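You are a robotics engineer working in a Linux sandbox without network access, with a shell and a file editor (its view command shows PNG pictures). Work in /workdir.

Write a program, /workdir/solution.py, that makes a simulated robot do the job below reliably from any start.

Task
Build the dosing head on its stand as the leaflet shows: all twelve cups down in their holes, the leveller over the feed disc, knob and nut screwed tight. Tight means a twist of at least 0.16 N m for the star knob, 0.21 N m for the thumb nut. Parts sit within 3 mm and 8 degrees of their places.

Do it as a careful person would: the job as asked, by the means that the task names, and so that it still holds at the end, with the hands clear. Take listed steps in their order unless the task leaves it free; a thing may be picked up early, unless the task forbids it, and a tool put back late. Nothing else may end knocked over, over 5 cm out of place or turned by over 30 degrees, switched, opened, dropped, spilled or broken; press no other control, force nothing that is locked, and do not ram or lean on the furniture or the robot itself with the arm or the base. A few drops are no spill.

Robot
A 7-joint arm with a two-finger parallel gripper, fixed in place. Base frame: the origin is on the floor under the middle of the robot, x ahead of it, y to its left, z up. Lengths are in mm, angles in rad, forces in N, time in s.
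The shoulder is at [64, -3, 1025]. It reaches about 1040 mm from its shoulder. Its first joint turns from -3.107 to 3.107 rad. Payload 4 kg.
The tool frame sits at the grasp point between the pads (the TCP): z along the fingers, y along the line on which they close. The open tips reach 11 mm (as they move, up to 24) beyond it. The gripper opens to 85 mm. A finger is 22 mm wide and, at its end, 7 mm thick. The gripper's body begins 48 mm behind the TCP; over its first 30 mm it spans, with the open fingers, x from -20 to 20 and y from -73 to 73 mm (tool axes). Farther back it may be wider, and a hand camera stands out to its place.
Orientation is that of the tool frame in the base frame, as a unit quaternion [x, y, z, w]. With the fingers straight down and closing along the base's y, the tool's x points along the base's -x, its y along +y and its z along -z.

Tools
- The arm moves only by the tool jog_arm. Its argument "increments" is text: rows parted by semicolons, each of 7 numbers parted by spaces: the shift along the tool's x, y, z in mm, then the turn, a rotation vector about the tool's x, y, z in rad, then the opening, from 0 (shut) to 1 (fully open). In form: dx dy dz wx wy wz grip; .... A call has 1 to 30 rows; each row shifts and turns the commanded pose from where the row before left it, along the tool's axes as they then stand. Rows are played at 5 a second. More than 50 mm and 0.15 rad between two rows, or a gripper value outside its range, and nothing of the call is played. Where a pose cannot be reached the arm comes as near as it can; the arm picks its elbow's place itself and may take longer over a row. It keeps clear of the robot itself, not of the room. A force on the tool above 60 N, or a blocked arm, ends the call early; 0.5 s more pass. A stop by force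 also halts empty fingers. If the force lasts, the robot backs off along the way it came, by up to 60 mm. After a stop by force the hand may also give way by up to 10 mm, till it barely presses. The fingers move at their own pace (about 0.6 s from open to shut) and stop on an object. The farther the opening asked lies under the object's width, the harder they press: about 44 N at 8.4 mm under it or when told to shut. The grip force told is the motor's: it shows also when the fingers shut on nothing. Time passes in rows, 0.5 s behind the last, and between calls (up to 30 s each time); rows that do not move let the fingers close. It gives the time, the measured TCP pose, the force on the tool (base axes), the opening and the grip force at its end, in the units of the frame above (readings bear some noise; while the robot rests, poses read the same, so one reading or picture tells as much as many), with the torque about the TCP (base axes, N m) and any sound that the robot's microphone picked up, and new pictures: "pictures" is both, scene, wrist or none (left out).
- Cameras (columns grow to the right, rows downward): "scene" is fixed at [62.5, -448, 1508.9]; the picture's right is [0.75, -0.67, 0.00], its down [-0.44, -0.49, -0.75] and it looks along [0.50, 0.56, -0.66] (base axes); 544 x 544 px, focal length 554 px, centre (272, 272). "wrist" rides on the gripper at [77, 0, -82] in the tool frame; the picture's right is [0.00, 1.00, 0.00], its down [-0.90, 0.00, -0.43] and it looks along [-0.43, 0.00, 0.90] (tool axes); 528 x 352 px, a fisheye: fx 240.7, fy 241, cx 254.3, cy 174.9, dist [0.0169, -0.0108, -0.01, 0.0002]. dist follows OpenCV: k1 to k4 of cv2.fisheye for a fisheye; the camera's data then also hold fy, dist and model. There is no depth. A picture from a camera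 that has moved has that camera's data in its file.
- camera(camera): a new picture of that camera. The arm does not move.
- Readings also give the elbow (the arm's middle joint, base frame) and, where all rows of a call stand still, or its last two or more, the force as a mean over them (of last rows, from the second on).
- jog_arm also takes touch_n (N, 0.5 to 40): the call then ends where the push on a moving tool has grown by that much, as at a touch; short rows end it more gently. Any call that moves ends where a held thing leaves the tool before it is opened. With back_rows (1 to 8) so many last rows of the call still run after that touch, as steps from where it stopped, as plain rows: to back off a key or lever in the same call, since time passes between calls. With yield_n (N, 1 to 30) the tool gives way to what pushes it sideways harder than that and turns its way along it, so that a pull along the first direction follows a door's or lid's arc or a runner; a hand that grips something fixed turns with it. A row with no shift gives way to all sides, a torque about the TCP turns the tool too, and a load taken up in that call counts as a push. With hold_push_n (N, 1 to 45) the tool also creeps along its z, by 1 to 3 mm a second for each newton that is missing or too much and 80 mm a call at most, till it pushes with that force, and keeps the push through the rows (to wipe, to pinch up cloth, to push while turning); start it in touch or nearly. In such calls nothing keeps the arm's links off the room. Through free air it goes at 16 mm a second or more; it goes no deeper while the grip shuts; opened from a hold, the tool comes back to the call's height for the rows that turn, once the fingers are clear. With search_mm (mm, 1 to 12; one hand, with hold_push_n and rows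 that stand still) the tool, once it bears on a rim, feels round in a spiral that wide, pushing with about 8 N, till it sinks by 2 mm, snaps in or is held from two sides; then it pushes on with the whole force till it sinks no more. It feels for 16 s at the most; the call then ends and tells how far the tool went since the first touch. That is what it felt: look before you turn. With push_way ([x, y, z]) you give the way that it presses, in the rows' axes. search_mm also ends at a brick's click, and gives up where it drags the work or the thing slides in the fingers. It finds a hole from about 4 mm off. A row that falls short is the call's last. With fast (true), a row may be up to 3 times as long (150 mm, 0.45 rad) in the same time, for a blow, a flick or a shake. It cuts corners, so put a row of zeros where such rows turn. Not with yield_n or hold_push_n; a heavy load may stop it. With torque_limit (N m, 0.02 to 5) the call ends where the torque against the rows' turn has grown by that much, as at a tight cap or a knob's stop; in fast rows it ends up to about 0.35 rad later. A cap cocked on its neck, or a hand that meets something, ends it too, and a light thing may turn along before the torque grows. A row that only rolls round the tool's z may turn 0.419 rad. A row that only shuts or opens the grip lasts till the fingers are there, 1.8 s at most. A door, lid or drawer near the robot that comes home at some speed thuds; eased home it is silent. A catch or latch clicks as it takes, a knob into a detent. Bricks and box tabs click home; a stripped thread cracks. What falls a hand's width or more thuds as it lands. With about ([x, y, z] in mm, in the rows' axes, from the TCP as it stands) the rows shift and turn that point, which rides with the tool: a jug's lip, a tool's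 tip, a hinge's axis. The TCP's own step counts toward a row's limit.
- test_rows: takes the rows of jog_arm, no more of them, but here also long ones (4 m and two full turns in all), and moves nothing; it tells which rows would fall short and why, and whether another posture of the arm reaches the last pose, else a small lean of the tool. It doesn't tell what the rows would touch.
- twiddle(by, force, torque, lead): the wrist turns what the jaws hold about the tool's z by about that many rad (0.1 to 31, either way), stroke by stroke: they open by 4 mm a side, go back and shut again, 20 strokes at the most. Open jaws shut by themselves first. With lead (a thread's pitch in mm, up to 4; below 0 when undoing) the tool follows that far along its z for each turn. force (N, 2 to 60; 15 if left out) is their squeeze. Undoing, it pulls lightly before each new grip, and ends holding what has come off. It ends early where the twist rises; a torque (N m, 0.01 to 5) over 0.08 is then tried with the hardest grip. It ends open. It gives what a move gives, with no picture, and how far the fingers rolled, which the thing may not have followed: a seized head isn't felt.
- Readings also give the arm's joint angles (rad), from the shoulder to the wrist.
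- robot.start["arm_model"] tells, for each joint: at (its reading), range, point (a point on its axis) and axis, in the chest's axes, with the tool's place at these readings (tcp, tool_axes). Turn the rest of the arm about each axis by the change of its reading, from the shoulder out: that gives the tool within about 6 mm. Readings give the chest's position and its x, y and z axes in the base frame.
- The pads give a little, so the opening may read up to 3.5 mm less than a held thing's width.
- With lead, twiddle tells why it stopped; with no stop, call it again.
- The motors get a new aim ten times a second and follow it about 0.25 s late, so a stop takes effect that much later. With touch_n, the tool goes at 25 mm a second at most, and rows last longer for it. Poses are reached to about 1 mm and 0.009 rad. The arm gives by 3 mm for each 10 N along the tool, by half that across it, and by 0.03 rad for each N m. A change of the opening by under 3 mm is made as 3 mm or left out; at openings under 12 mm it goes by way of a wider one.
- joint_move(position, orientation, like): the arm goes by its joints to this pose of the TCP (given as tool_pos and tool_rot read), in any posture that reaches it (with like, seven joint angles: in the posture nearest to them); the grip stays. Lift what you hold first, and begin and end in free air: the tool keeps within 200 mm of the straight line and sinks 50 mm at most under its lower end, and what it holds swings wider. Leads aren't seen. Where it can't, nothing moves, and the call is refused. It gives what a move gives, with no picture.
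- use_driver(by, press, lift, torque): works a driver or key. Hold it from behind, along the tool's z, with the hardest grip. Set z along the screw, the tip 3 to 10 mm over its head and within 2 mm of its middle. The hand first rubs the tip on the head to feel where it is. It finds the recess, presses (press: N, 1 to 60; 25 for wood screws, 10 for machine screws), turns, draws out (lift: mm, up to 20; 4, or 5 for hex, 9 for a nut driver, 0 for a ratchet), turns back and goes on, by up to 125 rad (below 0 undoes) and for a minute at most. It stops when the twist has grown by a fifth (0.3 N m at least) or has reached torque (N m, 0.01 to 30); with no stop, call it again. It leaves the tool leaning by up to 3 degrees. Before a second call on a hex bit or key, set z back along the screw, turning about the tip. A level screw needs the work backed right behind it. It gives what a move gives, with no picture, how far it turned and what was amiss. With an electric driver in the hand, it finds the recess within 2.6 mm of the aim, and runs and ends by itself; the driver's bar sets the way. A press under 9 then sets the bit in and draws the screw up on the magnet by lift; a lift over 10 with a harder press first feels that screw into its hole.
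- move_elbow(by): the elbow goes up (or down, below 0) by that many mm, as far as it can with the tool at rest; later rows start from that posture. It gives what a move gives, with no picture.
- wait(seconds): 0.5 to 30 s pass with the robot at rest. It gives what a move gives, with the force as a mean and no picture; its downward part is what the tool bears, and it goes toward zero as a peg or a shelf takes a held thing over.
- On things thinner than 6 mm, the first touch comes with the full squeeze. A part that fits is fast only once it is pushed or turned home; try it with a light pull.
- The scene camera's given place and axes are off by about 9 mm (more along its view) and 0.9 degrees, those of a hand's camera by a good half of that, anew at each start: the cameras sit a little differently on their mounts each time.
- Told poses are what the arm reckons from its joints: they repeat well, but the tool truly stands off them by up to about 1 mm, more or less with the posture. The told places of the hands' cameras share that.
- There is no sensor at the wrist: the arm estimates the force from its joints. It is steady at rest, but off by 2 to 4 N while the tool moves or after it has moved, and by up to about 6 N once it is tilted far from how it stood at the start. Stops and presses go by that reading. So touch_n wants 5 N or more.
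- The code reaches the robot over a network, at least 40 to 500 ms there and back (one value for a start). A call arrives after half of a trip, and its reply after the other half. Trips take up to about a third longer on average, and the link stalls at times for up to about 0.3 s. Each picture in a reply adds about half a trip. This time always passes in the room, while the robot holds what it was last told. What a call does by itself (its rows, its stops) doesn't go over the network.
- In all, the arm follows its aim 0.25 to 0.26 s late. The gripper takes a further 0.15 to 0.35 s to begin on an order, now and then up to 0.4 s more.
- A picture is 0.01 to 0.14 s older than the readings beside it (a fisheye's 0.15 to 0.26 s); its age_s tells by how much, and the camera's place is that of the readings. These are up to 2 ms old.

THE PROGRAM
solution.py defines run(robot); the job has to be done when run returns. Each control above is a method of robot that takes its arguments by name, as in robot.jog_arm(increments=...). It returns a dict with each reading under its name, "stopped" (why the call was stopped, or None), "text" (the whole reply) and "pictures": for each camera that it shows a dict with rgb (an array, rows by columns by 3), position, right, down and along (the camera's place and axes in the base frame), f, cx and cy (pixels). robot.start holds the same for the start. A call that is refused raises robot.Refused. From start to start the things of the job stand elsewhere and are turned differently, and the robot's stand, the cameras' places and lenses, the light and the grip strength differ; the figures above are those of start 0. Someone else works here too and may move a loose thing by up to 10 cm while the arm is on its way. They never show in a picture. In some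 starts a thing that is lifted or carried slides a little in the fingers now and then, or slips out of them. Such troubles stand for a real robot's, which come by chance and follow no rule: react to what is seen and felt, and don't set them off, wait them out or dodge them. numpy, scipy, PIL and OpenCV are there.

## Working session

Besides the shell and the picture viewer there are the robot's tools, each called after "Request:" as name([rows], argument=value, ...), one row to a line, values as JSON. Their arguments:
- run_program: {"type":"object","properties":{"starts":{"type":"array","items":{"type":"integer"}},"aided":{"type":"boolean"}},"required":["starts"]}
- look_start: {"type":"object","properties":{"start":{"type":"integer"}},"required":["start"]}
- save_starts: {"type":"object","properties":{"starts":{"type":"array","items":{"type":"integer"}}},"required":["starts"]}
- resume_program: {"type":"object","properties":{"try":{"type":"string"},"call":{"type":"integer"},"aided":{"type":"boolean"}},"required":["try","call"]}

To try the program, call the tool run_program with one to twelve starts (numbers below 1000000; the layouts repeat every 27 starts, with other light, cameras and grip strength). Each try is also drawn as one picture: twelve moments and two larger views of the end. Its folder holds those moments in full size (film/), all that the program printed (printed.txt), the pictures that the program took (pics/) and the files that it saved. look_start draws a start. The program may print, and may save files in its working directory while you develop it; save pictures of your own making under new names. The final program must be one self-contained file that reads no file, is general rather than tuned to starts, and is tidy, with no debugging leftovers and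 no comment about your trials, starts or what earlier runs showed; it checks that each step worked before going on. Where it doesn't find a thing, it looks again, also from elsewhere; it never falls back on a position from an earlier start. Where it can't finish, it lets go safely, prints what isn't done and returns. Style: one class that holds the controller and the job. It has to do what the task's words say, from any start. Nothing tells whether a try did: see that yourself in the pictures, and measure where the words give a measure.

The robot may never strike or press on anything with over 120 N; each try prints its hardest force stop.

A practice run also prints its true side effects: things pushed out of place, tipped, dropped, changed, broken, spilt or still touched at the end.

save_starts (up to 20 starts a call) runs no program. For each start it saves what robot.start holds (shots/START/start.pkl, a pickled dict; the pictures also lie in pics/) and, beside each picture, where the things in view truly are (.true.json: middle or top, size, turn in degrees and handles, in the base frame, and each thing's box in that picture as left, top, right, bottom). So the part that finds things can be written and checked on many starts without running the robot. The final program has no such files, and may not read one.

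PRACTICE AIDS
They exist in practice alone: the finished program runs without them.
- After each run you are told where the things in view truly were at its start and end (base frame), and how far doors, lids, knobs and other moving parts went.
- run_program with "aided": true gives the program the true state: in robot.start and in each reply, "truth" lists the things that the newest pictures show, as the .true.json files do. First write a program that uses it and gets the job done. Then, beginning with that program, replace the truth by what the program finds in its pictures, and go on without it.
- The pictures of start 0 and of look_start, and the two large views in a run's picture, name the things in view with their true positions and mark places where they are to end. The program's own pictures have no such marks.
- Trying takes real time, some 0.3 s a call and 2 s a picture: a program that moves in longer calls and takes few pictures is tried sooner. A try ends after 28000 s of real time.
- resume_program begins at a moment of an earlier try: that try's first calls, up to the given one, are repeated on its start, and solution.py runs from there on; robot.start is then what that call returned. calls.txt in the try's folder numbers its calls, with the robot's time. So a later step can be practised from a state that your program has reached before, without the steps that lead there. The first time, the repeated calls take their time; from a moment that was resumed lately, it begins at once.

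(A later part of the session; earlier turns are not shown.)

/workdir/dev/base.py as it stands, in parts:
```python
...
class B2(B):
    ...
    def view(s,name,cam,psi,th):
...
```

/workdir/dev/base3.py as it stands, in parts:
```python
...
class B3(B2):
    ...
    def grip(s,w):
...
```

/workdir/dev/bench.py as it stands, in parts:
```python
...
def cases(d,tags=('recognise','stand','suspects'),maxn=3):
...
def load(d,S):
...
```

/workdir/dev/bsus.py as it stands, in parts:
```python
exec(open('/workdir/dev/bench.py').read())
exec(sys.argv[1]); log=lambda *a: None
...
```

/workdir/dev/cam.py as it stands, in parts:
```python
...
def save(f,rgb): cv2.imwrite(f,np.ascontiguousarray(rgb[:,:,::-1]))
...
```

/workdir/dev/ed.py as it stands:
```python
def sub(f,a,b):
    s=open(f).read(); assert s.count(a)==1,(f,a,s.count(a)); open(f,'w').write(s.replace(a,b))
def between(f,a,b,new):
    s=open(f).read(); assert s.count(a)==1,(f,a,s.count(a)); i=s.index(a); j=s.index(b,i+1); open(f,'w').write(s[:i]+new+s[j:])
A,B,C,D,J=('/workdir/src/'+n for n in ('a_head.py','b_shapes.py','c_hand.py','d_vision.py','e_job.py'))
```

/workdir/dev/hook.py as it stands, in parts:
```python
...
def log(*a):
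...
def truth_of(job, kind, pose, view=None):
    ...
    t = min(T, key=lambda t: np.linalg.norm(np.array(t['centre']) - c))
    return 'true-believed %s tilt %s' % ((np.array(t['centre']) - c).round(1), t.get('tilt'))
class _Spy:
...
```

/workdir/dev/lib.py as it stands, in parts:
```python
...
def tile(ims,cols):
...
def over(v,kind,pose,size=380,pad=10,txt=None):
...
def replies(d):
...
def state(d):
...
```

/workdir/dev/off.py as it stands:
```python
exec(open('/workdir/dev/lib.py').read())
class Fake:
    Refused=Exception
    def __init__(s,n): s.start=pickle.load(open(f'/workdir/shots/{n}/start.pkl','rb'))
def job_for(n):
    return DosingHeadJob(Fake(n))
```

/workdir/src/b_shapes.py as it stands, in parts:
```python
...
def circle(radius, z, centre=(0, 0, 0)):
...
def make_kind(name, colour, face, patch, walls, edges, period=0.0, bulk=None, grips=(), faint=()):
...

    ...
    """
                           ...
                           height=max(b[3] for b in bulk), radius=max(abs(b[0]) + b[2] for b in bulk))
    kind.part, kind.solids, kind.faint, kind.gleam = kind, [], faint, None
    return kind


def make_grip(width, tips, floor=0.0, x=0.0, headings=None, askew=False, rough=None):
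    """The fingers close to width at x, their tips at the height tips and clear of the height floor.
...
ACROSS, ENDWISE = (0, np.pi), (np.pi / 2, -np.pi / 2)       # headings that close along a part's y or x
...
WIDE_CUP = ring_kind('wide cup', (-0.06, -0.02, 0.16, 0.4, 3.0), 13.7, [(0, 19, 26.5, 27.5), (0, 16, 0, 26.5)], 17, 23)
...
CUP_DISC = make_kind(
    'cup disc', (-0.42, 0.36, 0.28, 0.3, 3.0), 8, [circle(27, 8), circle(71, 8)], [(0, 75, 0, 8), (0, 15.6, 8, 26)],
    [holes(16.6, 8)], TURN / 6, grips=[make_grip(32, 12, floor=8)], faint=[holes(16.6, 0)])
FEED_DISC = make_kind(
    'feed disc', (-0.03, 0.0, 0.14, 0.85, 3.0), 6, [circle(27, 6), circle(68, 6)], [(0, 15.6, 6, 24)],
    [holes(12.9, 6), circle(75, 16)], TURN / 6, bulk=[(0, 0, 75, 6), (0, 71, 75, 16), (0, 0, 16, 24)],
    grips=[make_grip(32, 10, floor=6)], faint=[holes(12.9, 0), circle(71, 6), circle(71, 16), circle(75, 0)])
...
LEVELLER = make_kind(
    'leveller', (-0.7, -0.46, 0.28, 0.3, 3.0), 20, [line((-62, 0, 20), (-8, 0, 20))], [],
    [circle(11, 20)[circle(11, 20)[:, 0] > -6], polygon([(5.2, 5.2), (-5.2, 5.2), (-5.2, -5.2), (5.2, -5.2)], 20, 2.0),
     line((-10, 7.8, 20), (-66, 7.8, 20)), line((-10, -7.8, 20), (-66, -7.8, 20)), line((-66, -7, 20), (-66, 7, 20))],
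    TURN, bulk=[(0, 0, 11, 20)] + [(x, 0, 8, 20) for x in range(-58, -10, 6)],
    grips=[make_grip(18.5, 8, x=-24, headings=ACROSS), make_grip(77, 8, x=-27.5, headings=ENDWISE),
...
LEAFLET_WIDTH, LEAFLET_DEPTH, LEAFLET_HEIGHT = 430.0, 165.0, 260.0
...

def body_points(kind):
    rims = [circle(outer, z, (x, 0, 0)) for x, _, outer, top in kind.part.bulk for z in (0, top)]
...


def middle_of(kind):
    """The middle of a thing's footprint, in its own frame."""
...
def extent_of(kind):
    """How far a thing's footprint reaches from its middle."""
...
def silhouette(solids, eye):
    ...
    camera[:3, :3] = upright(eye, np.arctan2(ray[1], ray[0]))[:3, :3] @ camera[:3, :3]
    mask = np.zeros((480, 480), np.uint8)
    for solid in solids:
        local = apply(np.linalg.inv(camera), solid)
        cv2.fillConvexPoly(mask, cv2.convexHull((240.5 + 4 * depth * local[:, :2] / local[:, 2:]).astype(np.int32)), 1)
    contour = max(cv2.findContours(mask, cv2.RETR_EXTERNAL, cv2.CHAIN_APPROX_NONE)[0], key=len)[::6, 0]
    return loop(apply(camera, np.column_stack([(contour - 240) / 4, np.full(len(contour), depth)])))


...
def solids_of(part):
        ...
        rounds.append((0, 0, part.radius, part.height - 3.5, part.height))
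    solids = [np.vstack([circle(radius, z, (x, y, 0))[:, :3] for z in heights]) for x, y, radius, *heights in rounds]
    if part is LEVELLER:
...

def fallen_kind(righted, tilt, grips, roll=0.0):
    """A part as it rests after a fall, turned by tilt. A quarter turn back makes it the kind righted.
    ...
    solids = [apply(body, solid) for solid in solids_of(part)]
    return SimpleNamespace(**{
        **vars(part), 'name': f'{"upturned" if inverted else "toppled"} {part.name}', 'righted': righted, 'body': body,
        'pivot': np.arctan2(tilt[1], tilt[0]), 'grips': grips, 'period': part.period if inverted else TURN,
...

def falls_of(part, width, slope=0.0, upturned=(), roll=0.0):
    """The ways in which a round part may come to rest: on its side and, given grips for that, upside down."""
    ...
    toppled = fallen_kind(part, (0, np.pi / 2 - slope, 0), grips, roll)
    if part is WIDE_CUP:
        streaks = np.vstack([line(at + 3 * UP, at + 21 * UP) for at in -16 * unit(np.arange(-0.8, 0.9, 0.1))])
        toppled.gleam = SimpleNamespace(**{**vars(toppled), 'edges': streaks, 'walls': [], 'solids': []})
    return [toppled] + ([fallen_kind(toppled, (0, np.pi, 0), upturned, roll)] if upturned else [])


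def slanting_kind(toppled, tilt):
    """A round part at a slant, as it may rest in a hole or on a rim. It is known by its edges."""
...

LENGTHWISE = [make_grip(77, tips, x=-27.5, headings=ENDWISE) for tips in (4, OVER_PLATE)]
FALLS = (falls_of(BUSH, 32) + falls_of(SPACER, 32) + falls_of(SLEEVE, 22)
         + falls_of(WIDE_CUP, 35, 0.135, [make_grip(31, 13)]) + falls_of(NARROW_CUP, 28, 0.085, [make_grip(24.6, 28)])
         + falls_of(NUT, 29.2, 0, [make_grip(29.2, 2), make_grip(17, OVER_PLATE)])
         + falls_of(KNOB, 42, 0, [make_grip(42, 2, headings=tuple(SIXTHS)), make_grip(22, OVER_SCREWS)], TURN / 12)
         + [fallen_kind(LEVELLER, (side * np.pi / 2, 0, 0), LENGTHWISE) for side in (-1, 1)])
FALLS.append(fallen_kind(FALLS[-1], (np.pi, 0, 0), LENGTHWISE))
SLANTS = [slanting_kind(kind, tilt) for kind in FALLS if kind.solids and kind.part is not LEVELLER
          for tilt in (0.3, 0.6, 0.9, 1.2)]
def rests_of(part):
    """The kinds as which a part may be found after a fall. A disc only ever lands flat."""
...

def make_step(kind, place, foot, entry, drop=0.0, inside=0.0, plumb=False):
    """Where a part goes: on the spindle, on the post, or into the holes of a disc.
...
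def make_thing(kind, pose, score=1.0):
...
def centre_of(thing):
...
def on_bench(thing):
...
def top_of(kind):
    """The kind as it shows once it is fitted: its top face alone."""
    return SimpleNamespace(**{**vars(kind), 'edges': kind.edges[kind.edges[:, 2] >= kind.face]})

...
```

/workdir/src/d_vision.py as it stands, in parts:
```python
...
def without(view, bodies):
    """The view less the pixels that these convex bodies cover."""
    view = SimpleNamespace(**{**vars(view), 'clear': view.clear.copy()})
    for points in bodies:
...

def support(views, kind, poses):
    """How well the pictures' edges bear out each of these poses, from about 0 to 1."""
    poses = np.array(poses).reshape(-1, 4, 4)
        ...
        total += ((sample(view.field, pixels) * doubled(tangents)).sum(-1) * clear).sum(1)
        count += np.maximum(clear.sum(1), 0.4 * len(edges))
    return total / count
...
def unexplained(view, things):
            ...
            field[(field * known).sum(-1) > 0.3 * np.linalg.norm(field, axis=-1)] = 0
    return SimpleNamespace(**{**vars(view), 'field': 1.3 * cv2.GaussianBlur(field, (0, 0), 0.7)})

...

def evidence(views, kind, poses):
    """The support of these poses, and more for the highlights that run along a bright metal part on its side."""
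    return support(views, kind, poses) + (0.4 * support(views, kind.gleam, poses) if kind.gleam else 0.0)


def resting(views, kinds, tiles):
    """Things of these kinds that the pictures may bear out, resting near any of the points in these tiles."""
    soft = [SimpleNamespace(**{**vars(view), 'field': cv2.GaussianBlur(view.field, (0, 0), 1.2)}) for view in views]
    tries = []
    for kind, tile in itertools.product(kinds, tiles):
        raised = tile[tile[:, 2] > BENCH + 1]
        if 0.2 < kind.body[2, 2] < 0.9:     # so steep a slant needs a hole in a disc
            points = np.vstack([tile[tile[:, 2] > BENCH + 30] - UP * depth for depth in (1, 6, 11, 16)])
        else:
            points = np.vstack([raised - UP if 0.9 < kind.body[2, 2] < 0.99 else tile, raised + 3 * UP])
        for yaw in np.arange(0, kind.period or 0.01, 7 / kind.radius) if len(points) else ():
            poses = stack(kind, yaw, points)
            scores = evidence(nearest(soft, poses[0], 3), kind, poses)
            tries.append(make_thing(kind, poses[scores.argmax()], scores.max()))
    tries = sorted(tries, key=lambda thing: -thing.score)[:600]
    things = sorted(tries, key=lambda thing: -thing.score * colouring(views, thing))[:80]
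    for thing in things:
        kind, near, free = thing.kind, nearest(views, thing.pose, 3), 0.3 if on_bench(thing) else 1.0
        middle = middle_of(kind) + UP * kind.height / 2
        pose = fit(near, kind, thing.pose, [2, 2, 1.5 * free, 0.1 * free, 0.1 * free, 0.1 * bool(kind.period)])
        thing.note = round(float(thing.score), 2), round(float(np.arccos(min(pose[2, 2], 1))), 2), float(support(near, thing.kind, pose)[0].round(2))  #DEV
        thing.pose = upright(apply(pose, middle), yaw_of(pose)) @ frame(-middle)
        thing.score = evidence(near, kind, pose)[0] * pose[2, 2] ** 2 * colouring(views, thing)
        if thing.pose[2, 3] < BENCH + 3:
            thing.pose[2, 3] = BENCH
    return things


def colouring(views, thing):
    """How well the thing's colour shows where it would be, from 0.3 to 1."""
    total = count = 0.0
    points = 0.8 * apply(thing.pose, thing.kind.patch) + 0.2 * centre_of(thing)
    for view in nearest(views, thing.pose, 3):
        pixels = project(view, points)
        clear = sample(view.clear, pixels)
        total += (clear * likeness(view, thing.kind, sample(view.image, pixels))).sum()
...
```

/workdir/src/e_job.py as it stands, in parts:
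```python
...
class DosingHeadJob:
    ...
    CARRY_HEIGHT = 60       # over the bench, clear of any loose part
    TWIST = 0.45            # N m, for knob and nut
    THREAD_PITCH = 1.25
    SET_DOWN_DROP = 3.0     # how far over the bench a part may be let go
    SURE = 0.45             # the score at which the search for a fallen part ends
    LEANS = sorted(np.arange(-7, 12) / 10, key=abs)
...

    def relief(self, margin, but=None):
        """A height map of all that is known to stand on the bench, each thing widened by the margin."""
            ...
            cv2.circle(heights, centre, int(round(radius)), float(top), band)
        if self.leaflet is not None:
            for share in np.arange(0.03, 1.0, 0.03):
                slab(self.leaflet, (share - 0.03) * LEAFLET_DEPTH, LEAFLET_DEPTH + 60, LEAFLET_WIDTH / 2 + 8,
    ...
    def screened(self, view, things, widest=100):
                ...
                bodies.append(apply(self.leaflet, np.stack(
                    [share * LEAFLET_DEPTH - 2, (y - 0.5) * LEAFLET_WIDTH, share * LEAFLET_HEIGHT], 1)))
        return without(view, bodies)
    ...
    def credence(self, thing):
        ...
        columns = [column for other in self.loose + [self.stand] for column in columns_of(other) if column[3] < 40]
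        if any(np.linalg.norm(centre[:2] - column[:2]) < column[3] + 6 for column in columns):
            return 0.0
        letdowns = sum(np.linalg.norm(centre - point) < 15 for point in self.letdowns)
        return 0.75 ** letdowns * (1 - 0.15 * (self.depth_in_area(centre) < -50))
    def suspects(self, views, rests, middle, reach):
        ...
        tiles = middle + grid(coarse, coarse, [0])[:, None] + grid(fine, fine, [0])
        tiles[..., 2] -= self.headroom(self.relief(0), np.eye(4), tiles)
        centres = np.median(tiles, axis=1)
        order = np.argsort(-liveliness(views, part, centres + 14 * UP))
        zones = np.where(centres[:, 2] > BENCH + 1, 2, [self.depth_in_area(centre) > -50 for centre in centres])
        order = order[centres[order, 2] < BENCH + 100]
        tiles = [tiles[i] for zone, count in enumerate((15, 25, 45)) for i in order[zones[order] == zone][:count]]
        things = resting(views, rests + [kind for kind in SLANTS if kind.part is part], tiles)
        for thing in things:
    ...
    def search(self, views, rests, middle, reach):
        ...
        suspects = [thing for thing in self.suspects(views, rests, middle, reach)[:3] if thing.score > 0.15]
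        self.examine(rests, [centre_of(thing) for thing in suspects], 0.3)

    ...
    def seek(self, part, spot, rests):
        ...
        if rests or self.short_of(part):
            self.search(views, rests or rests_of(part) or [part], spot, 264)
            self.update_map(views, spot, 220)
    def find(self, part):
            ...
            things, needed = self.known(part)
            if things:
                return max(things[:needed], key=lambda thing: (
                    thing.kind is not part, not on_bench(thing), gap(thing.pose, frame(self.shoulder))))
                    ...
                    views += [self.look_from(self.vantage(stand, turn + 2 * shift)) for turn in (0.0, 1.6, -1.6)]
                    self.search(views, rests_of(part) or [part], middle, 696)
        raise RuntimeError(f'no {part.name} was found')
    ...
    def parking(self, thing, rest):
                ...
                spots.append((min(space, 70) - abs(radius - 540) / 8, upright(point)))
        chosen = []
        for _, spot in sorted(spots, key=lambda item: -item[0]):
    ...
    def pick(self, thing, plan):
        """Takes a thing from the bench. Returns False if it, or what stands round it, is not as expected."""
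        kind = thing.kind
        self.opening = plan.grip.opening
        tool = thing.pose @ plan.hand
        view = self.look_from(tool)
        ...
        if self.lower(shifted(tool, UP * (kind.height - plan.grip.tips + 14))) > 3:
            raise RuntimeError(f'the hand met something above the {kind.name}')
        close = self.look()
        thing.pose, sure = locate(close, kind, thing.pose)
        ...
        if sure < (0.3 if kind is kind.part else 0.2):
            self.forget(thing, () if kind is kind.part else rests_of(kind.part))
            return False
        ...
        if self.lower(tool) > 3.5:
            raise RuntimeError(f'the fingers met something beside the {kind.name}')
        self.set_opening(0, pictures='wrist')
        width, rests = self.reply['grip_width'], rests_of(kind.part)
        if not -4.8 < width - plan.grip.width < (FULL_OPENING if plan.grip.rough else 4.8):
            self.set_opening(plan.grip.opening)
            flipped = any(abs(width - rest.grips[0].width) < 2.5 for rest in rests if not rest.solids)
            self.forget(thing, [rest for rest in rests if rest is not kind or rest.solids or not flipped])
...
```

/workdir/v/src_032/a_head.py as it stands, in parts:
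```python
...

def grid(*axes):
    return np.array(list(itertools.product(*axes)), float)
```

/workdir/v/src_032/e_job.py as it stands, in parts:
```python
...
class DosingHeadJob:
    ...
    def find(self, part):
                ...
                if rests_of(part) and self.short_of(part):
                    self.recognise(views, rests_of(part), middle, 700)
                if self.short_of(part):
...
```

```bash
cd /workdir && F='^(close|grasp|entry|release|disc|  \[pic|hold|lowered|proud|       |stand|unw|calib|leaf)'; grep -vE "$F" runs/033_start47/log.txt | sed 's/\.0\b//g; s/true-believed/TB/' | cut -c1-170 | sed -n '14,42p'; echo; F='^(route|close|grasp|sure|seen|entry|release|disc|  \[pic|hold|plan|lowered|proud|       |stand|unw|calib|leaf)'; grep -vE "$F" runs/033_start58/log.txt | sed -E "s/\.0\b//g; s/true-believed/TB/; s/\)\), \(.*\] TB/ TB/" | cut -c1-170 | head -56
```

```text
route 0.3 [60. 60. 60. 60. 60. 60. 60. 59. 59. 59. 73. 75. 78. 78. 78. 78. 65. 59. 59. 59. 59. 59. 58. 58. 58. 58. 58. 58. 57. 57. 56. 55. 53. 52. 50. 48. 46. 44.]
  ! call 89 172.8 [556.2, -39.3, 846.9] 7.6 ['stopped in row 10: the held thing left the tool; the commanded pose is now the measured one']
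SETBACK the thrust bush slipped out of the fingers
suspects 24 [('toppled thrust bush', [572, -61, 740], 0.04, (0.09, 0, 0.11)), ('toppled thrust bush', [544, -74, 740], 0.02, (0.03, 0, 0.08)), ('toppled thrust bush', [59
suspects 264 [('thrust bush', [452, -66, 740], 0.77, (0.56, 0.02, 0.85)), ('toppled thrust bush', [556, 106, 740], 0.1, (0.22, 0, 0.29)), ('toppled thrust bush', [501, -1
suspects 24 [('thrust bush', [452, -66, 740], 0.81, (0.47, 0.02, 0.9)), ('toppled thrust bush', [459, -33, 740], 0.1, (0.24, 0, 0.31)), ('toppled thrust bush', [429, -44,
seen [('feed disc', [620.4, -122.4], 1.87), ('narrow cup', [462.8, 2.3], 0.94), ('narrow cup', [499.1, -96.8], 0.9), ('narrow cup', [556.6, 135.1], 0.84), ('thrust bush',
plan thrust bush 14.2 (0.39, 32, 4)
seen [('feed disc', [620.2, -122.6], 1.74), ('narrow cup', [498.9, -96.8], 0.93), ('narrow cup', [462.7, 2.1], 0.89), ('thrust bush', [451.8, -65.9], 0.88)]
sure thrust bush 0.92
route 0.7 [ 60.  61.  61.  62.  62.  63.  63.  63.  64.  64.  64.  64.  64.  64.  64.  63.  63.  85. 109. 133. 133. 133. 133.]
STEP cup disc 303.3
plan cup disc 11.6 (0.39, 32, 12)
seen [('cup disc', [791, 358.2], 1.63), ('wide cup', [680.4, 493.7], 0.7)]
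sure cup disc 0.93
route 0.7 [ 68.  92. 102. 105. 107. 107. 107. 101.  94.  79.  75.  92. 116. 135. 136. 136. 136. 135. 134. 134. 133.]
DROPPED [786.9, 354.8, 843.5]
SETBACK the cup disc slipped out of the fingers
seen [('cup disc', [789.5, 359], 1.83), ('wide cup', [680.5, 493.7], 0.77), ('wide cup', [644.3, 565.5], 0.6), ('post sleeve', [678.2, 326.3], 0.52), ('wide cup', [659.6,
plan cup disc 11.5 (0.39, 32, 12)
seen [('cup disc', [789.6, 358.6], 1.63), ('wide cup', [680.3, 493.3], 0.71), ('post sleeve', [678, 326], 0.46)]
sure cup disc 0.91
route 0.6 [ 68.  92. 103. 106. 106. 106. 100.  94.  87.  80.  76.  92. 116. 136. 136. 136. 136. 135. 135. 134. 133.]
  ! call 176 349.5 [722.3, 228.4, 858.2] 0 ['stopped in row 11: the held thing left the tool; the commanded pose is now the measured one']
SETBACK the cup disc slipped out of the fingers
seen [('cup disc', [726.8, 256.6], 1.7), ('wide cup', [688.6, 458.6], 0.48), ('post sleeve', [678.2, 326.6], 0.42)]
plan cup disc 8.5 (0.2, 32, 12)
seen [('cup disc', [726.7, 256.2], 1.63), ('post sleeve', [678.3, 326.4], 0.45)]
sure cup disc 0.66

mount 55 [ 0.94 -2.88 -7.27] [665.24 110.07]
STEP thrust bush 83.5
forget thrust bush [446. 441.]
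DROPPED [621.2, 192.6, 875.9]
SETBACK the thrust bush slipped out of the fingers
suspects 24 [('thrust bush', [603, 229, 740], 0.84, (0.46, 0.01, 0.96 TB [-0.6 -0.8  0. ] tilt 0
STEP cup disc 209.9
DROPPED [684.5, 302, 840.9]
SETBACK the cup disc slipped out of the fingers
STEP wide cup 266.9
DROPPED [687.4, 481.6, 838.4]
SETBACK the wide cup slipped out of the fingers
suspects 24 [('wide cup', [710, 495, 740], 0.83, (0.66, 0.01, 0.88 TB [ 0.1 -0.6  0.2] tilt 0
STEP wide cup 348.7
forget wide cup [616. 519.]
DROPPED [607.9, 484.9, 841.4]
SETBACK the wide cup slipped out of the fingers
suspects 24 [('toppled wide cup', [616, 489, 740], 0.05, (0.04, 0, 0.03 TB [-15.2 -36.9  -3.7] tilt 0
suspects 264 [('toppled wide cup', [580, 609, 740], 0.37, (0.35, 0.01, 0.35 TB [-3.6 -0.  -3.7] tilt 180
suspects 24 [('upturned wide cup', [577, 610, 740], 0.44, (0.47, 0.03, 0.58 TB [-0.8 -1.5  0.2] tilt 180
suspects 24 [('slanting wide cup', [900, 355, 801], 0.67, (0.31, 0.3, 0.94 TB [-298.5   96.8  -66.9] tilt 0
forget slanting wide cup [897. 352.]
suspects 24 [('slanting wide cup', [913, 355, 802], 0.72, (0.32, 0.27, 0.99 TB [-311.6   97.   -68. ] tilt 0
forget slanting wide cup [913. 351.]
suspects 24 [('slanting wide cup', [895, 357, 771], 0.69, (0.33, 0.24, 0.93 TB [-294.2   95.2  -36.9] tilt 0
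  ! call 315 595.8 [877.6, 361.4, 827.9] 53.2 ['out of reach, approached as far as the arm can: row 1 (row 1: joint 4 at its end (1 is at the shoulder); short by 24 mm an
SETBACK the fingers met something beside the slanting wide cup
forget slanting wide cup [895. 355.]
suspects 24 [('toppled wide cup', [923, 351, 834], 0.59, (0.42, 0.01, 0.78 TB [-322.   101.1  -97.5] tilt 0
forget toppled wide cup [926. 351.]
suspects 24 [('slanting wide cup', [897, 356, 779], 0.53, (0.36, 0.24, 0.94 TB [-296.3   96.1  -44.7] tilt 0
forget slanting wide cup [899. 354.]
suspects 24 [('slanting wide cup', [911, 353, 817], 0.73, (0.34, 0.28, 1 TB [-310.1   98.8  -82.8] tilt 0
forget slanting wide cup [908. 352.]
suspects 24 [('slanting wide cup', [899, 355, 793], 0.33, (0.34, 0.26, 0.81 TB [-298.2   97.3  -58.8] tilt 0
suspects 264 [('slanting wide cup', [907, 355, 794], 0.39, (0.36, 0.24, 0.92 TB [-305.8   97.3  -59.9] tilt 0
suspects 24 [('slanting wide cup', [900, 357, 779], 0.39, (0.35, 0.28, 0.95 TB [-299.2   95.2  -44.6] tilt 0
suspects 24 [('slanting wide cup', [938, 350, 850], 0.72, (0.15, 0.26, 0.98 TB [-300.  -194.7  -97.1] tilt 1
forget slanting wide cup [935. 347.]
suspects 24 [('slanting wide cup', [905, 355, 785], 0.53, (0.1, 0.2, 0.93 TB [-304.3   96.6  -51.4] tilt 0
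forget slanting wide cup [909. 353.]
suspects 24 [('slanting wide cup', [900, 384, 774], 0.41, (0.13, 0.5, 0.67 TB [-298.5   68.4  -39.5] tilt 0
suspects 264 [('toppled wide cup', [897, 353, 797], 0.39, (0.35, 0.04, 0.68 TB [-295.9   98.8  -61.1] tilt 0
suspects 24 [('slanting wide cup', [911, 381, 804], 0.47, (0.13, 0.47, 0.76 TB [-310.1   71.3  -70.4] tilt 0
forget slanting wide cup [910. 383.]
suspects 24 [('slanting wide cup', [894, 359, 771], 0.38, (0.36, 0.34, 0.97 TB [-293.2   93.5  -36.5] tilt 0
suspects 264 [('slanting wide cup', [891, 359, 763], 0.44, (0.27, 0.36, 0.85 TB [-290.    92.9  -28.8] tilt 0
suspects 24 [('toppled wide cup', [914, 352, 821], 0.43, (0.46, 0.01, 0.77 TB [-313.    99.9  -84.8] tilt 0
suspects 24 [('slanting wide cup', [927, 351, 831], 0.54, (0.36, 0.25, 0.98 TB [-326.   100.7  -96.5] tilt 0
forget slanting wide cup [930. 350.]
suspects 24 [('slanting wide cup', [900, 355, 783], 0.27, (0.32, 0.23, 0.84 TB [-298.8   97.3  -49. ] tilt 0
suspects 264 [('slanting wide cup', [902, 353, 786], 0.35, (0.41, 0.15, 0.83 TB [-301.1   99.4  -51.8] tilt 0
suspects 24 [('slanting wide cup', [913, 353, 817], 0.55, (0.29, 0.28, 1 TB [-311.9   99.2  -83. ] tilt 0
forget slanting wide cup [910. 351.]
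suspects 24 [('slanting wide cup', [894, 357, 771], 0.35, (0.33, 0.24, 0.83 TB [-292.6   95.4  -36.6] tilt 0
suspects 264 [('slanting wide cup', [912, 354, 802], 0.51, (0.36, 0.24, 0.92 TB [-310.8   98.3  -67.7] tilt 0
```

```bash
cd /workdir && cat > /tmp/a.py <<'E'
exec(open('/workdir/dev/bench.py').read())
ims=[]
d='runs/033_start58'
for S in cases(d):
    if S['reach']==24 and S['middle'][0]>850:
        job,vs,part,T=load(d,S)
        for v in vs[:2]:
            u=job.screened(v,[]); ims.append(v.image*(0.6+0.4*u.clear[...,None]))
        break
d='runs/033_start47'; L=replies(d); st=state(d)
n=[int(l.split()[1]) for l in open(d+'/log.txt').read().split('SETBACK the fingers')[0].split('\n') if l.startswith('  [pic')][-2:]
for k in n: ims.append(P(d,k,st['mount'],L).image)
print([t for t in P(d,n[0],st['mount'],L).reply['truth'] if 'disc' in t['name']])
save('/tmp/a.png',cv2.resize(tile(ims,2),None,fx=1.2,fy=1.2))
E
python3 /tmp/a.py; grep -B3 "SETBACK the fingers met" runs/033_start47/log.txt | head -8 | cut -c1-220; grep -A3 -B6 "dose spacer slipped" runs/033_start58/log.txt | cut -c1-200;  grep -B4 "did not arrive" runs/033_start58/log.txt | cut -c1-250
```

```text
[{'name': 'cup disc', 'centre': [727.0, 257.0, 758.0], 'size': [150.0, 148.0, 26.0], 'yaw': -138.0, 'tilt': 4, 'foot_top_z': [738.0, 779.0]}, {'name': 'feed disc', 'centre': [620.0, -122.0, 752.0], 'size': [150.0, 148.0, 24.0], 'yaw': -89.0, 'tilt': 0, 'foot_top_z': [740.0, 764.0]}]
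  [pic 49 call 186]
sure cup disc 0.66
close [-0.07  0.01] 0.66 [ 0.39  1.21 -4.97]
SETBACK the fingers met something beside the cup disc
--
  [pic 51 call 196]
sure cup disc 0.69
close [-0.5  -0.11] 0.69 [ 0.39  1.2  -4.97]
close [0.02 0.03] 0.95 [ 0.37 -4.06 -7.33]
  [pic 301 call 1233]
grasp [-0.5   0.24 23.1 ] [-0.28 -0.01 23.1 ] [0.85] 30.8
release [665.7 110.  800. ] 6.1 0.0
route 0.5 [ 60.  84. 108. 132. 132. 132.]
DROPPED [666.0, 109.8, 897.6]
SETBACK the dose spacer slipped out of the fingers
  ! call 1236 2524.0 [636.2, 104.5, 888.6] 84.8 ['heard: thud']
  [pic 302 call 1239]
  [pic 303 call 1244]
  [pic 188 call 735]
suspects 24 [('toppled wide cup', [896.0, 353.0, 798.0], 0.39, (0.21, 0.04, 0.78)), ('slanting wide cup', [911.0, 381.0, 804.0], 0.35, (0.14, 0.46, 0.73)), ('slanting wide cup', [892.0, 383.0, 778.0], 0.3, (0.16, 0.45, 0.62))] true-believed [-295.4  
  ! call 737 1470.4 [782.3, 580.9, 890.5] 85.3 ['out of reach, approached as far as the arm can: row 8 (row 8: joint 4 at its end (1 is at the shoulder); short by 14.0 mm and 0.017 rad)']
  ! call 738 1471.4 [782.2, 582.6, 890.7] 85.3 ['out of reach, approached as far as the arm can: row 1 (row 1: joint 4 at its end (1 is at the shoulder); short by 11.0 mm and 0.017 rad)']
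SETBACK the arm did not arrive (None)
```

View /tmp/a.png

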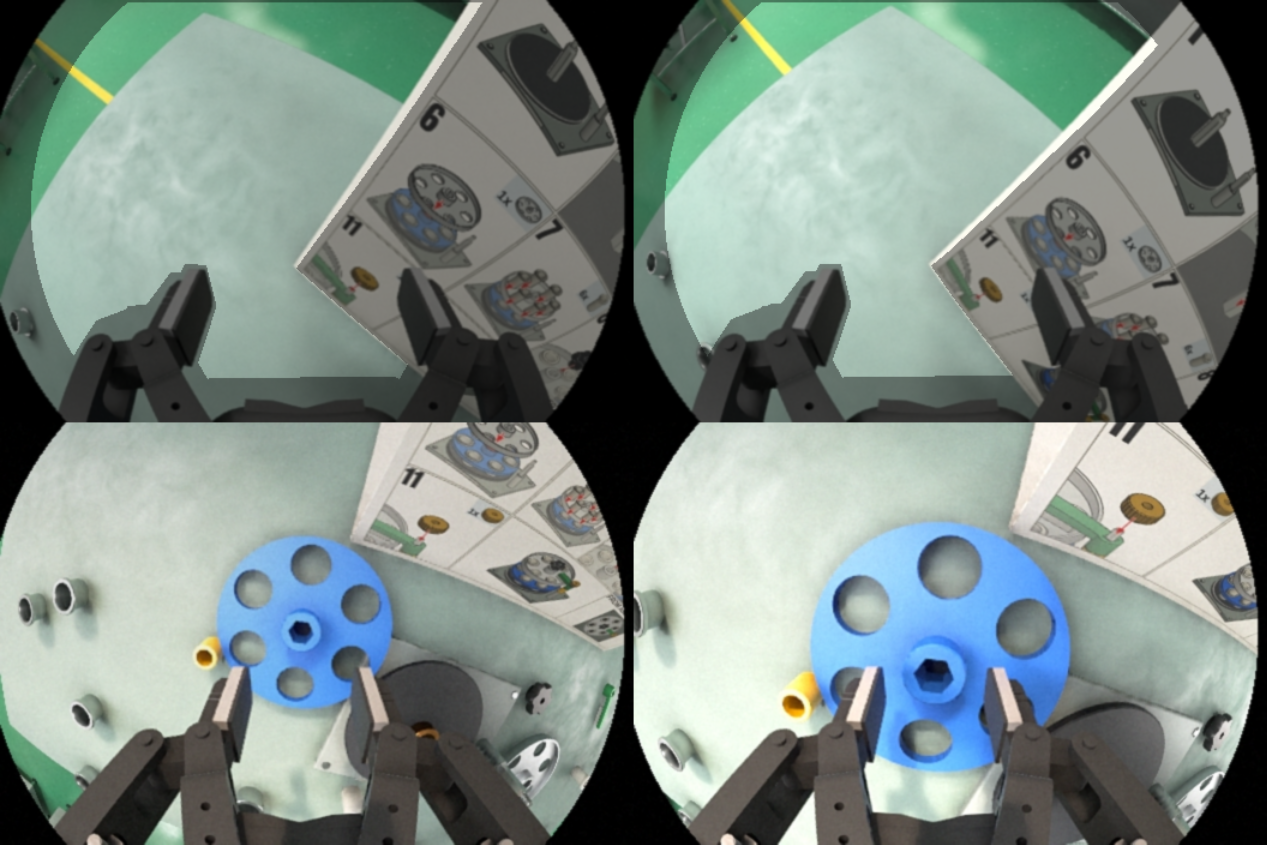

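```bash
cd /workdir && cat > /tmp/a.py <<'E'
exec(open('/workdir/dev/bench.py').read())
ims=[]
d='runs/033_start58'
for S in cases(d):
    if S['reach']==24 and S['middle'][0]>850:
        job,vs,part,T=load(d,S)
        F=job.suspects(vs,rests_of(part),S['middle'],24); f=F[0]
        us=[unexplained(job.screened(v,[]),[]) for v in vs]
        print([support([u],f.kind,f.pose) for u in us],[abs(u.field).max() for u in us],[u.camera[:3,3] for u in us])
        ims+=[over(u,f.kind,f.pose,300,20) for u in us]
        break
save('/tmp/a.png',tile(ims,3))
E
python3 /tmp/a.py
```

```text
suspects 24 [('slanting wide cup', [900.0, 355.0, 801.0], 0.67, (0.31, 0.3, 0.94)), ('slanting wide cup', [882.0, 358.0, 765.0], 0.66, (0.37, 0.3, 0.91)), ('toppled wide cup', [884.0, 390.0, 740.0], 0.18, (0.16, 0.0, 0.24))] 
[array([-0.05]), array([-0.04]), array([-0.04])] [np.float32(1.2701948), np.float32(1.2740622), np.float32(1.2729247)] [array([ 858.23,  354.85, 1001.18]), array([ 859.42,  352.79, 1016.28]), array([852.92, 362.83, 958.58])]
```

View /tmp/a.png

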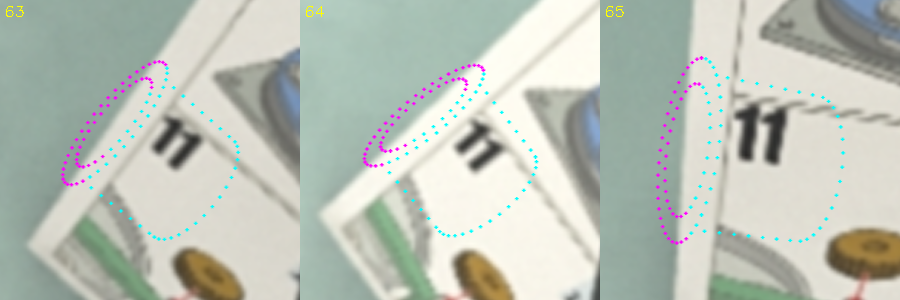

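```bash
cd /workdir && cat > /tmp/e.py <<'E'
exec(open('/workdir/dev/ed.py').read())
sub(B,"kind.part, kind.solids, kind.faint, kind.gleam = kind, [], faint, None","kind.part, kind.solids, kind.faint, kind.slant, kind.cues = kind, [], faint, 0.0, []")
sub(B,"""        toppled.gleam = SimpleNamespace(**{**vars(toppled), 'edges': streaks, 'walls': [], 'solids': []})
""","""        toppled.cues = [(1.0, toppled), (0.4, altered(toppled, edges=streaks, walls=[], solids=[]))]
""")
sub(B,"    if part is WIDE_CUP:\n        streaks","    if part is WIDE_CUP:        # its bright sides mirror the bench, but highlights run along it\n        streaks")
sub(A,"def grid(*axes):","def altered(record, **changes):\n    return SimpleNamespace(**{**vars(record), **changes})\n\n\ndef grid(*axes):")
between(B,"    return SimpleNamespace(**{\n        **vars(part)","def falls_of(",'''    return altered(
        part, name=f'{"upturned" if inverted else "toppled"} {part.name}', righted=righted, body=body, grips=grips,
        pivot=np.arctan2(tilt[1], tilt[0]), period=part.period if inverted else TURN, solids=[] if inverted else solids,
        patch=apply(body, part.patch), face=height / 2, height=height, bulk=bulk,
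        radius=max(abs(b[0]) + b[2] for b in bulk))


''')
sub(B,"SimpleNamespace(**{**vars(kind), 'edges': kind.edges[kind.edges[:, 2] >= kind.face]})","altered(kind, edges=kind.edges[kind.edges[:, 2] >= kind.face])")
sub(D,"SimpleNamespace(**{**vars(view), 'clear': view.clear.copy()})","altered(view, clear=view.clear.copy())")
sub(D,"SimpleNamespace(**{**vars(view), 'field': 1.3 * cv2.GaussianBlur(field, (0, 0), 0.7)})","altered(view, field=1.3 * cv2.GaussianBlur(field, (0, 0), 0.7))")
sub(D,"SimpleNamespace(**{**vars(view), 'field': cv2.GaussianBlur(view.field, (0, 0), 1.2)})","altered(view, field=cv2.GaussianBlur(view.field, (0, 0), 1.2))")
sub(B,"""    solids = [np.vstack([circle(radius""","""    if part is FEED_DISC:
        rounds.append((0, 0, part.radius, 0, 16))
    solids = [np.vstack([circle(radius""")
between(B,"def slanting_kind(","LENGTHWISE =",'''def slanting_kind(part, width, tilt):
    """A round part at a slant, as it may rest in a hole, on a rim or on another part."""
    kind = fallen_kind(part, (0, tilt, 0), [])
    x, _, z = apply(kind.body, UP * max(part.height - 8, part.height / 2))
    kind.grips = [make_grip(width, z - below, x=x, headings=ACROSS) for below in ((1, -2) if is_disc(part) else (9, 3))]
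    kind.name, kind.slant = f'slanting {part.name}', tilt
    kind.edges = kind.edges[abs((kind.edges[:, :2] * kind.edges[:, 3:5]).sum(1)) < 0.01]    # those round its axis
    kind.cues = [(0.55, altered(kind)), (0.55, kind)]
    kind.solids = []
    return kind


''')
between(B,"SLANTS = [","def make_step(",'''SLANTS = [slanting_kind(kind.part, kind.grips[0].width, tilt) for kind in FALLS for tilt in (0.3, 0.6, 0.9, 1.2)
          if kind.solids and kind.part is not LEVELLER]
SLANTS += [slanting_kind(disc, 32, tilt) for disc in (CUP_DISC, FEED_DISC) for tilt in (0.07, 0.15, 0.24, 0.34, 0.45)]


def rests_of(part):
    """The kinds as which a part may be found after a fall."""
    return [part] + [kind for kind in FALLS + SLANTS if kind.part is part]


''')
sub(B,"def body_points(kind):","def is_disc(kind):\n    return kind.part is CUP_DISC or kind.part is FEED_DISC\n\n\ndef body_points(kind):")
sub(B,"""    mask = np.zeros((480, 480), np.uint8)
""","""    mask, scale = np.zeros((480, 480), np.uint8), min(4.0, 350 / np.ptp(np.vstack(solids), axis=0).max())
""")
sub(B,"""        cv2.fillConvexPoly(mask, cv2.convexHull((240.5 + 4 * depth * local[:, :2] / local[:, 2:]).astype(np.int32)), 1)
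""","""        pixels = 240.5 + scale * depth * local[:, :2] / local[:, 2:]
        cv2.fillConvexPoly(mask, cv2.convexHull(pixels.astype(np.int32)), 1)
""")
sub(B,"(contour - 240) / 4,","(contour - 240) / scale,")
# vision
sub(D,'''def support(views, kind, poses):
    """How well the pictures' edges bear out each of these poses, from about 0 to 1."""''','''def support(views, kind, poses, enough=0.4):
    """How well the pictures' edges bear out each of these poses, from about 0 to 1, if enough of the thing shows."""''')
sub(D,"0.4 * len(edges))","enough * len(edges))")
between(D,"def evidence(","def colouring(",'''def evidence(views, kind, poses):
    """The support of these poses by all the cues to a fallen part."""
    return sum(weight * support(views, cue, poses, 0.7) for weight, cue in kind.cues or [(1.0, kind)])


def berths(kind, tile):
    """The points of a tile of the relief, at the heights that the lowest point of such a thing may have there."""
    if is_disc(kind):
        return np.vstack([tile * (1, 1, 0) + UP * (BENCH + height) for height in (0, 10, 18, 28, 44)])
    if kind.slant > 0.5:        # so steep a slant needs a hole in a disc
        return np.vstack([tile[tile[:, 2] > BENCH + 30] - UP * depth for depth in (1, 6, 11, 16)])
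    raised = tile[tile[:, 2] > BENCH + 1]
    if kind.slant:
        return np.vstack([raised - 4 * UP, raised + UP, tile * (1, 1, 0) + UP * BENCH]) if len(raised) else raised
    return np.vstack([tile, raised + 3 * UP])


def resting(views, kinds, tiles):
    """Things of these kinds that the pictures may bear out, resting near any of the points in these tiles."""
    soft = [altered(view, field=cv2.GaussianBlur(view.field, (0, 0), 1.2)) for view in views]
    tries = []
    for kind, tile in itertools.product(kinds, tiles):
        points, step = berths(kind, tile), TURN / 18 if kind.slant else 7 / kind.radius
        for yaw in np.arange(0, kind.period or 0.01, step) if len(points) else ():
            poses = stack(kind, yaw, points)
            scores = evidence(nearest(soft, poses[0], 3), kind, poses)
            tries.append(make_thing(kind, poses[scores.argmax()], scores.max()))
    tries = sorted(tries, key=lambda thing: -thing.score)[:1500]
    things = sorted(tries, key=lambda thing: -thing.score * colouring(views, thing))[:80]
    for thing in things:
        kind, near = thing.kind, nearest(views, thing.pose, 3)
        free = 0.3 if on_bench(thing) and not kind.slant else 1.0
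        middle = middle_of(kind) + UP * kind.height / 2
        pose = fit(near, kind, thing.pose, [2, 2, 1.5 * free, 0.1 * free, 0.1 * free, 0.1 * bool(kind.period)])
        thing.note = round(float(thing.score), 2), round(float(np.arccos(min(pose[2, 2], 1))), 2), float(support(near, thing.kind, pose)[0].round(2))  #DEV
        thing.pose = upright(apply(pose, middle), yaw_of(pose)) @ frame(-middle)
        askew = kind.radius * np.linalg.norm(pose[:2, 2])
        thing.score = evidence(near, kind, pose)[0] * np.exp(-(askew / 8) ** 2) * colouring(views, thing)
        if thing.pose[2, 3] < BENCH + 3:
            thing.pose[2, 3] = BENCH
    return things


''')
# job
sub(J,"(y - 0.5) * LEAFLET_WIDTH,","(y - 0.5) * (LEAFLET_WIDTH + 26),")
sub(J,"""        if any(np.linalg.norm(centre[:2] - column[:2]) < column[3] + 6 for column in columns):
            return 0.0
""","""        if any(np.linalg.norm(centre[:2] - column[:2]) < column[3] + 6 and centre[2] < column[4] for column in columns):
            return 0.0
""")
sub(J,"""        tiles[..., 2] -= self.headroom(self.relief(0), np.eye(4), tiles)
""","""        tiles[..., 2] -= self.headroom(self.relief(0, leaflet=False), np.eye(4), tiles)
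""")
sub(J,"""        order = order[centres[order, 2] < BENCH + 100]
""","""        order = order[np.linalg.norm((centres[order] - self.shoulder)[:, :2], axis=1) < self.FARTHEST]
""")
sub(J,"    TWIST = 0.45 ","    FARTHEST = 960          # from the shoulder, for a thing to be taken\n    TWIST = 0.45 ")
sub(J,"def relief(self, margin, but=None):","def relief(self, margin, but=None, leaflet=True):")
sub(J,"""        if self.leaflet is not None:
            for share in np.arange(0.03""","""        if leaflet and self.leaflet is not None:
            for share in np.arange(0.03""")
sub(J,"resting(views, rests + [kind for kind in SLANTS if kind.part is part], tiles)","resting(views, rests, tiles)")
sub(J,"[centre_of(thing) for thing in suspects], 0.3)","[centre_of(thing) for thing in suspects], 0.23)")
sub(J,"SURE = 0.45 ","SURE = 0.38 ")
sub(J,"rests or rests_of(part) or [part]","rests or rests_of(part)")
sub(J,"rests_of(part) or [part], middle","rests_of(part), middle")
sub(J,"            if things:\n                return max(","            if len(things) >= needed or (things and shift is None):\n                return max(")
sub(J,"""            raise RuntimeError(f'the hand met something above the {kind.name}')
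""","""            self.forget(thing, rests)
            raise RuntimeError(f'the hand met something above the {kind.name}')
""")
sub(J,"""            raise RuntimeError(f'the fingers met something beside the {kind.name}')
""","""            self.forget(thing, rests)
            raise RuntimeError(f'the fingers met something beside the {kind.name}')
""")
sub(J,"""        kind = thing.kind
        self.opening = plan.grip.opening
""","""        kind, rests = thing.kind, rests_of(thing.kind.part)
        self.opening = plan.grip.opening
""")
sub(J,"self.forget(thing, () if kind is kind.part else rests_of(kind.part))","self.forget(thing, () if kind is kind.part else rests)")
sub(J,"width, rests = self.reply['grip_width'], rests_of(kind.part)","width = self.reply['grip_width']")
sub(J,"for rest in rests if not rest.solids)","for rest in rests if not rest.solids and not rest.slant)")
E
python3 /tmp/e.py; grep -n "rests_of\|radius > 70\|radius < 70\| in (KNOB\| in (CUP" src/*.py | cut -c1-170
cat > /tmp/a.py <<'E'
exec(open('/workdir/dev/bench.py').read())
d='runs/033_start47'; L=replies(d); st=state(d)
pics=[int(l.split()[1]) for l in open(d+'/log.txt').read().split('SETBACK the fingers')[0].split('\n') if l.startswith('  [pic')][-3:]
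S=dict(st,tag='suspects',n=3,pic=pics[-1],rests=['cup disc']); S['loose']=[t for t in S['loose'] if t[0]!='cup disc']
job,vs,part,T=load(d,S); t=time.time()
F=job.suspects(vs,rests_of(part),np.array([722,228,740.]),24); print(time.time()-t,F[0].kind.slant,centre_of(F[0]))
job.loose.append(F[0]); goals=job.parking(F[0],CUP_DISC); print(len(goals)); p=job.plan_grasp(F[0],F[0].kind.grips,goals,3)
E
python3 /tmp/a.py
```

```text
src/b_shapes.py:259:SLANTS += [slanting_kind(disc, 32, tilt) for disc in (CUP_DISC, FEED_DISC) for tilt in (0.07, 0.15, 0.24, 0.34, 0.45)]
src/b_shapes.py:262:def rests_of(part):
src/d_vision.py:266:    found = [(score + (kind.radius > 70), kind, pose) for kind, count in kinds
src/e_job.py:98:            self.lost.append((kind.part, self.tool[:3, 3], rests_of(kind.part)))
src/e_job.py:278:        large = [thing for thing in small if thing.kind.radius > 70] + self.built
src/e_job.py:424:            self.search(views, rests or rests_of(part), spot, 264)
src/e_job.py:442:                    self.search(views, rests_of(part), middle, 696)
src/e_job.py:467:        taken = self.relief(0, but=thing if thing.kind.radius < 70 else None) > BENCH + 1
src/e_job.py:549:        kind, rests = thing.kind, rests_of(thing.kind.part)
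src/e_job.py:649:            self.lost.append((kind.part, centre_of(thing), rests_of(kind.part)))
src/e_job.py:679:                self.forget(thing, rests_of(step.kind))
src/e_job.py:730:        if lean_of(self.tool) < 0.06 and step.kind.radius < 70 and step.place in ('spindle', 'post'):
src/e_job.py:739:        turns = [(0, 0, turn) for turn in (0.03, -0.03, 0.06, -0.06) if step.kind in (CUP_DISC, FEED_DISC, LEVELLER)]
src/e_job.py:798:        tight = self.tighten() if step.kind in (KNOB, NUT) else self.let_go()
src/e_job.py:807:            self.lost.append((step.kind, thing.pose[:3, 3], rests_of(step.kind)))
src/e_job.py:809:        if step.kind in (KNOB, NUT) and (proud or not tight):
src/e_job.py:817:        if step.kind in (CUP_DISC, FEED_DISC):
suspects 24 [('slanting cup disc', [728.0, 257.0, 740.0], 0.82, (0.67, 0.02, 0.9))] 
46.04587435722351 0.07 [727.7  256.05 756.14]
0Traceback (most recent call last):
  File "/tmp/a.py", line 7, in <module>
    job.loose.append(F[0]); goals=job.parking(F[0],CUP_DISC); print(len(goals)); p=job.plan_grasp(F[0],F[0].kind.grips,goals,3)
                                                                                   ~~~~~~~~~~~~~~^^^^^^^^^^^^^^^^^^^^^^^^^^^^^^
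  File "<string>", line 1368, in plan_grasp
  File "<string>", line 1337, in judge
IndexError: index 2 is out of bounds for axis 0 with size 0
```

```bash
cd /workdir && cat > /tmp/e.py <<'E'
exec(open('/workdir/dev/ed.py').read())
between(J,"        taken = self.relief(0, but=thing","        chosen = []",'''        taken = self.relief(0, but=None if is_disc(thing.kind) and rest is thing.kind else thing) > BENCH + 1
        room = cv2.distanceTransform((~taken).astype(np.uint8), cv2.DIST_L2, 5) - extent_of(rest) - 5
        spots = []
        for radius, bearing in grid(range(380, 840, 10), np.arange(-0.9, 1.4, 0.015)):
            point = self.shoulder * (1, 1, 0) + radius * unit(bearing) + UP * BENCH
            column, row = (point[:2] - self.shoulder[:2] + self.MAP_REACH).astype(int)
            space = min(room[row, column], self.depth_in_area(point) + 15, 70)
            if space > 0:
                way = np.linalg.norm((point - thing.pose[:3, 3])[:2])
                spots.append((space - abs(radius - 540) / 8 - way / 25, upright(point)))
''')
sub(D,"[tile * (1, 1, 0) + UP * (BENCH + height) for height in (0, 10, 18, 28, 44)]","[tile[::3] * (1, 1, 0) + UP * (BENCH + height) for height in (0, 12, 26, 44)]")
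sub(D,"score + (kind.radius > 70)","score + is_disc(kind)")
sub(J,"large = [thing for thing in small if thing.kind.radius > 70] + self.built","large = [self.stand] + self.built + [thing for thing in self.loose if is_disc(thing.kind)]")
sub(J,"and step.kind.radius < 70 and","and not is_disc(step.kind) and")
E
python3 /tmp/e.py; python3 /tmp/a.py
cat > dev/bclose.py <<'E'
exec(open('/workdir/dev/bench.py').read())
exec(sys.argv[1]); log=lambda *a: None
for d in sys.argv[2:]:
    d,*pics=d.split(':'); seen=[]
    for S in cases('runs/'+d):
        if pics and str(S['pic']) not in pics or S['reach']>24 and not pics: continue
        job,vs,part,T=load('runs/'+d,S); t=time.time()
        T=[t for t in T if t['centre'][2]>700 and abs(t['centre']-S['middle'])[:2].max()<S['reach']+20]
        key=(part.name,tuple((S['middle'][:2]//60)),T and T[0].get('tilt'))
        if key in seen: continue
        seen.append(key)
        F=job.suspects(vs,rests_of(part),S['middle'],S['reach']); f=F[0]
        s='none'
        if T: tr=T[0]; s='tilt %s/%d err %.0f'%(tr.get('tilt'),np.degrees(np.arccos(f.kind.body[2,2])),np.linalg.norm(centre_of(f)-tr['centre']))
        print(d[-2:],S['pic'],part.name[:6],'%.2f'%f.score,s,'| next',F[1:] and '%.2f'%F[1].score,'%.0fs'%(time.time()-t),flush=True)
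E
(python3 dev/bclose.py pass 033_start41 > /tmp/o1.txt 2>&1 & python3 dev/bclose.py pass 033_start58 033_start47 > /tmp/o2.txt 2>&1; wait); cat /tmp/o1.txt /tmp/o2.txt | pr -2 -t -w 130
```

```text
suspects 24 [('slanting cup disc', [728.0, 257.0, 740.0], 0.82, (0.61, 0.02, 0.9))] 
18.10553288459778 0.07 [727.7  256.05 756.14]
10
plan slanting cup disc 6.4 (0.78, 32, np.float64(22.201631554873988))
41 22 thrust 0.03 none | next 0.02 6s				 58 56 wide c 0.10 none | next 0.05 4s
41 28 thrust 0.82 tilt 90/89 err 1 | next 0.04 2s		 58 62 wide c 0.44 tilt 180/180 err 2 | next 0.11 3s
41 35 thrust 0.88 tilt 180/0 err 1 | next 0.04 2s		 58 65 wide c 0.18 none | next 0.07 3s
41 55 wide c 0.78 tilt 81/82 err 1 | next 0.07 3s		 58 71 wide c 0.15 none | next 0.09 3s
41 62 wide c 0.69 tilt 81/82 err 1 | next 0.10 3s		 58 77 wide c 0.03 none | next 0.03 3s
41 69 wide c 0.60 tilt 0/0 err 1 | next 0.12 3s			 58 111 wide c 0.04 none | next 0.00 3s
41 80 wide c 0.72 tilt 81/82 err 1 | next 0.14 4s		 58 203 wide c 0.24 none | next 0.23 4s
41 87 wide c 0.60 tilt 0/0 err 1 | next 0.10 4s			 58 206 wide c 0.37 tilt 180/0 err 1 | next 0.10 3s
41 103 wide c 0.74 tilt 81/82 err 1 | next 0.12 6s		 58 213 wide c 0.65 tilt 81/82 err 1 | next 0.13 3s
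41 110 wide c 0.53 tilt 0/0 err 1 | next 0.10 4s		 58 220 wide c 0.66 tilt 0/0 err 1 | next 0.11 4s
41 126 wide c 0.08 none | next 0.07 5s				 58 236 wide c 0.09 none | next 0.08 9s
41 132 wide c 0.65 tilt 81/82 err 2 | next 0.10 4s		 58 242 wide c 0.36 tilt 160/180 err 6 | next 0.14 5s
41 139 wide c 0.68 tilt 81/82 err 1 | next 0.08 4s		 58 245 wide c 0.11 none | next 0.10 4s
41 146 wide c 0.51 tilt 0/0 err 1 | next 0.10 4s		 58 248 wide c 0.12 none | next 0.08 4s
41 157 dose s 1.01 tilt 0/0 err 1 | next 0.03 2s		 58 254 wide c 0.40 tilt 180/180 err 1 | next 0.13 4s
41 178 narrow 0.09 none | next 0.04 6s				 58 263 wide c 0.13 none | next 0.09 3s
41 184 narrow 0.46 tilt 180/180 err 1 | next 0.05 3s		 58 270 wide c 0.65 tilt 82/82 err 2 | next 0.08 3s
41 191 narrow 0.93 tilt 85/85 err 2 | next 0.11 3s		 58 277 wide c 0.63 tilt 0/0 err 1 | next 0.13 3s
41 198 narrow 0.80 tilt 0/0 err 1 | next 0.09 3s		 58 293 wide c 0.66 tilt 0/0 err 0 | next 0.11 3s
41 214 narrow 0.30 tilt 49/51 err 0 | next 0.09 17s		 58 304 dose s 0.04 none | next 0.04 17s
41 223 narrow 0.24 none | next 0.18 3s				 58 340 dose s 0.05 none | next 0.02 2s
41 237 narrow 0.65 tilt 0/0 err 1 | next 0.06 4s		 58 463 dose s 0.02 none | next 0.01 2s
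41 278 narrow 0.73 tilt 0/0 err 1 | next 0.05 4s		 47 22 thrust 0.77 tilt 90/89 err 1 | next 0.03 4s
41 323 narrow 0.76 tilt 0/0 err 1 | next 0.09 3s		 47 28 thrust 0.04 none | next 0.02 3s
58 25 thrust 0.84 tilt 0/0 err 1 | next 0.06 4s			 47 34 thrust 0.80 none | next 0.10 3s
58 45 wide c 0.83 tilt 0/0 err 1 | next 0.28 4s
```

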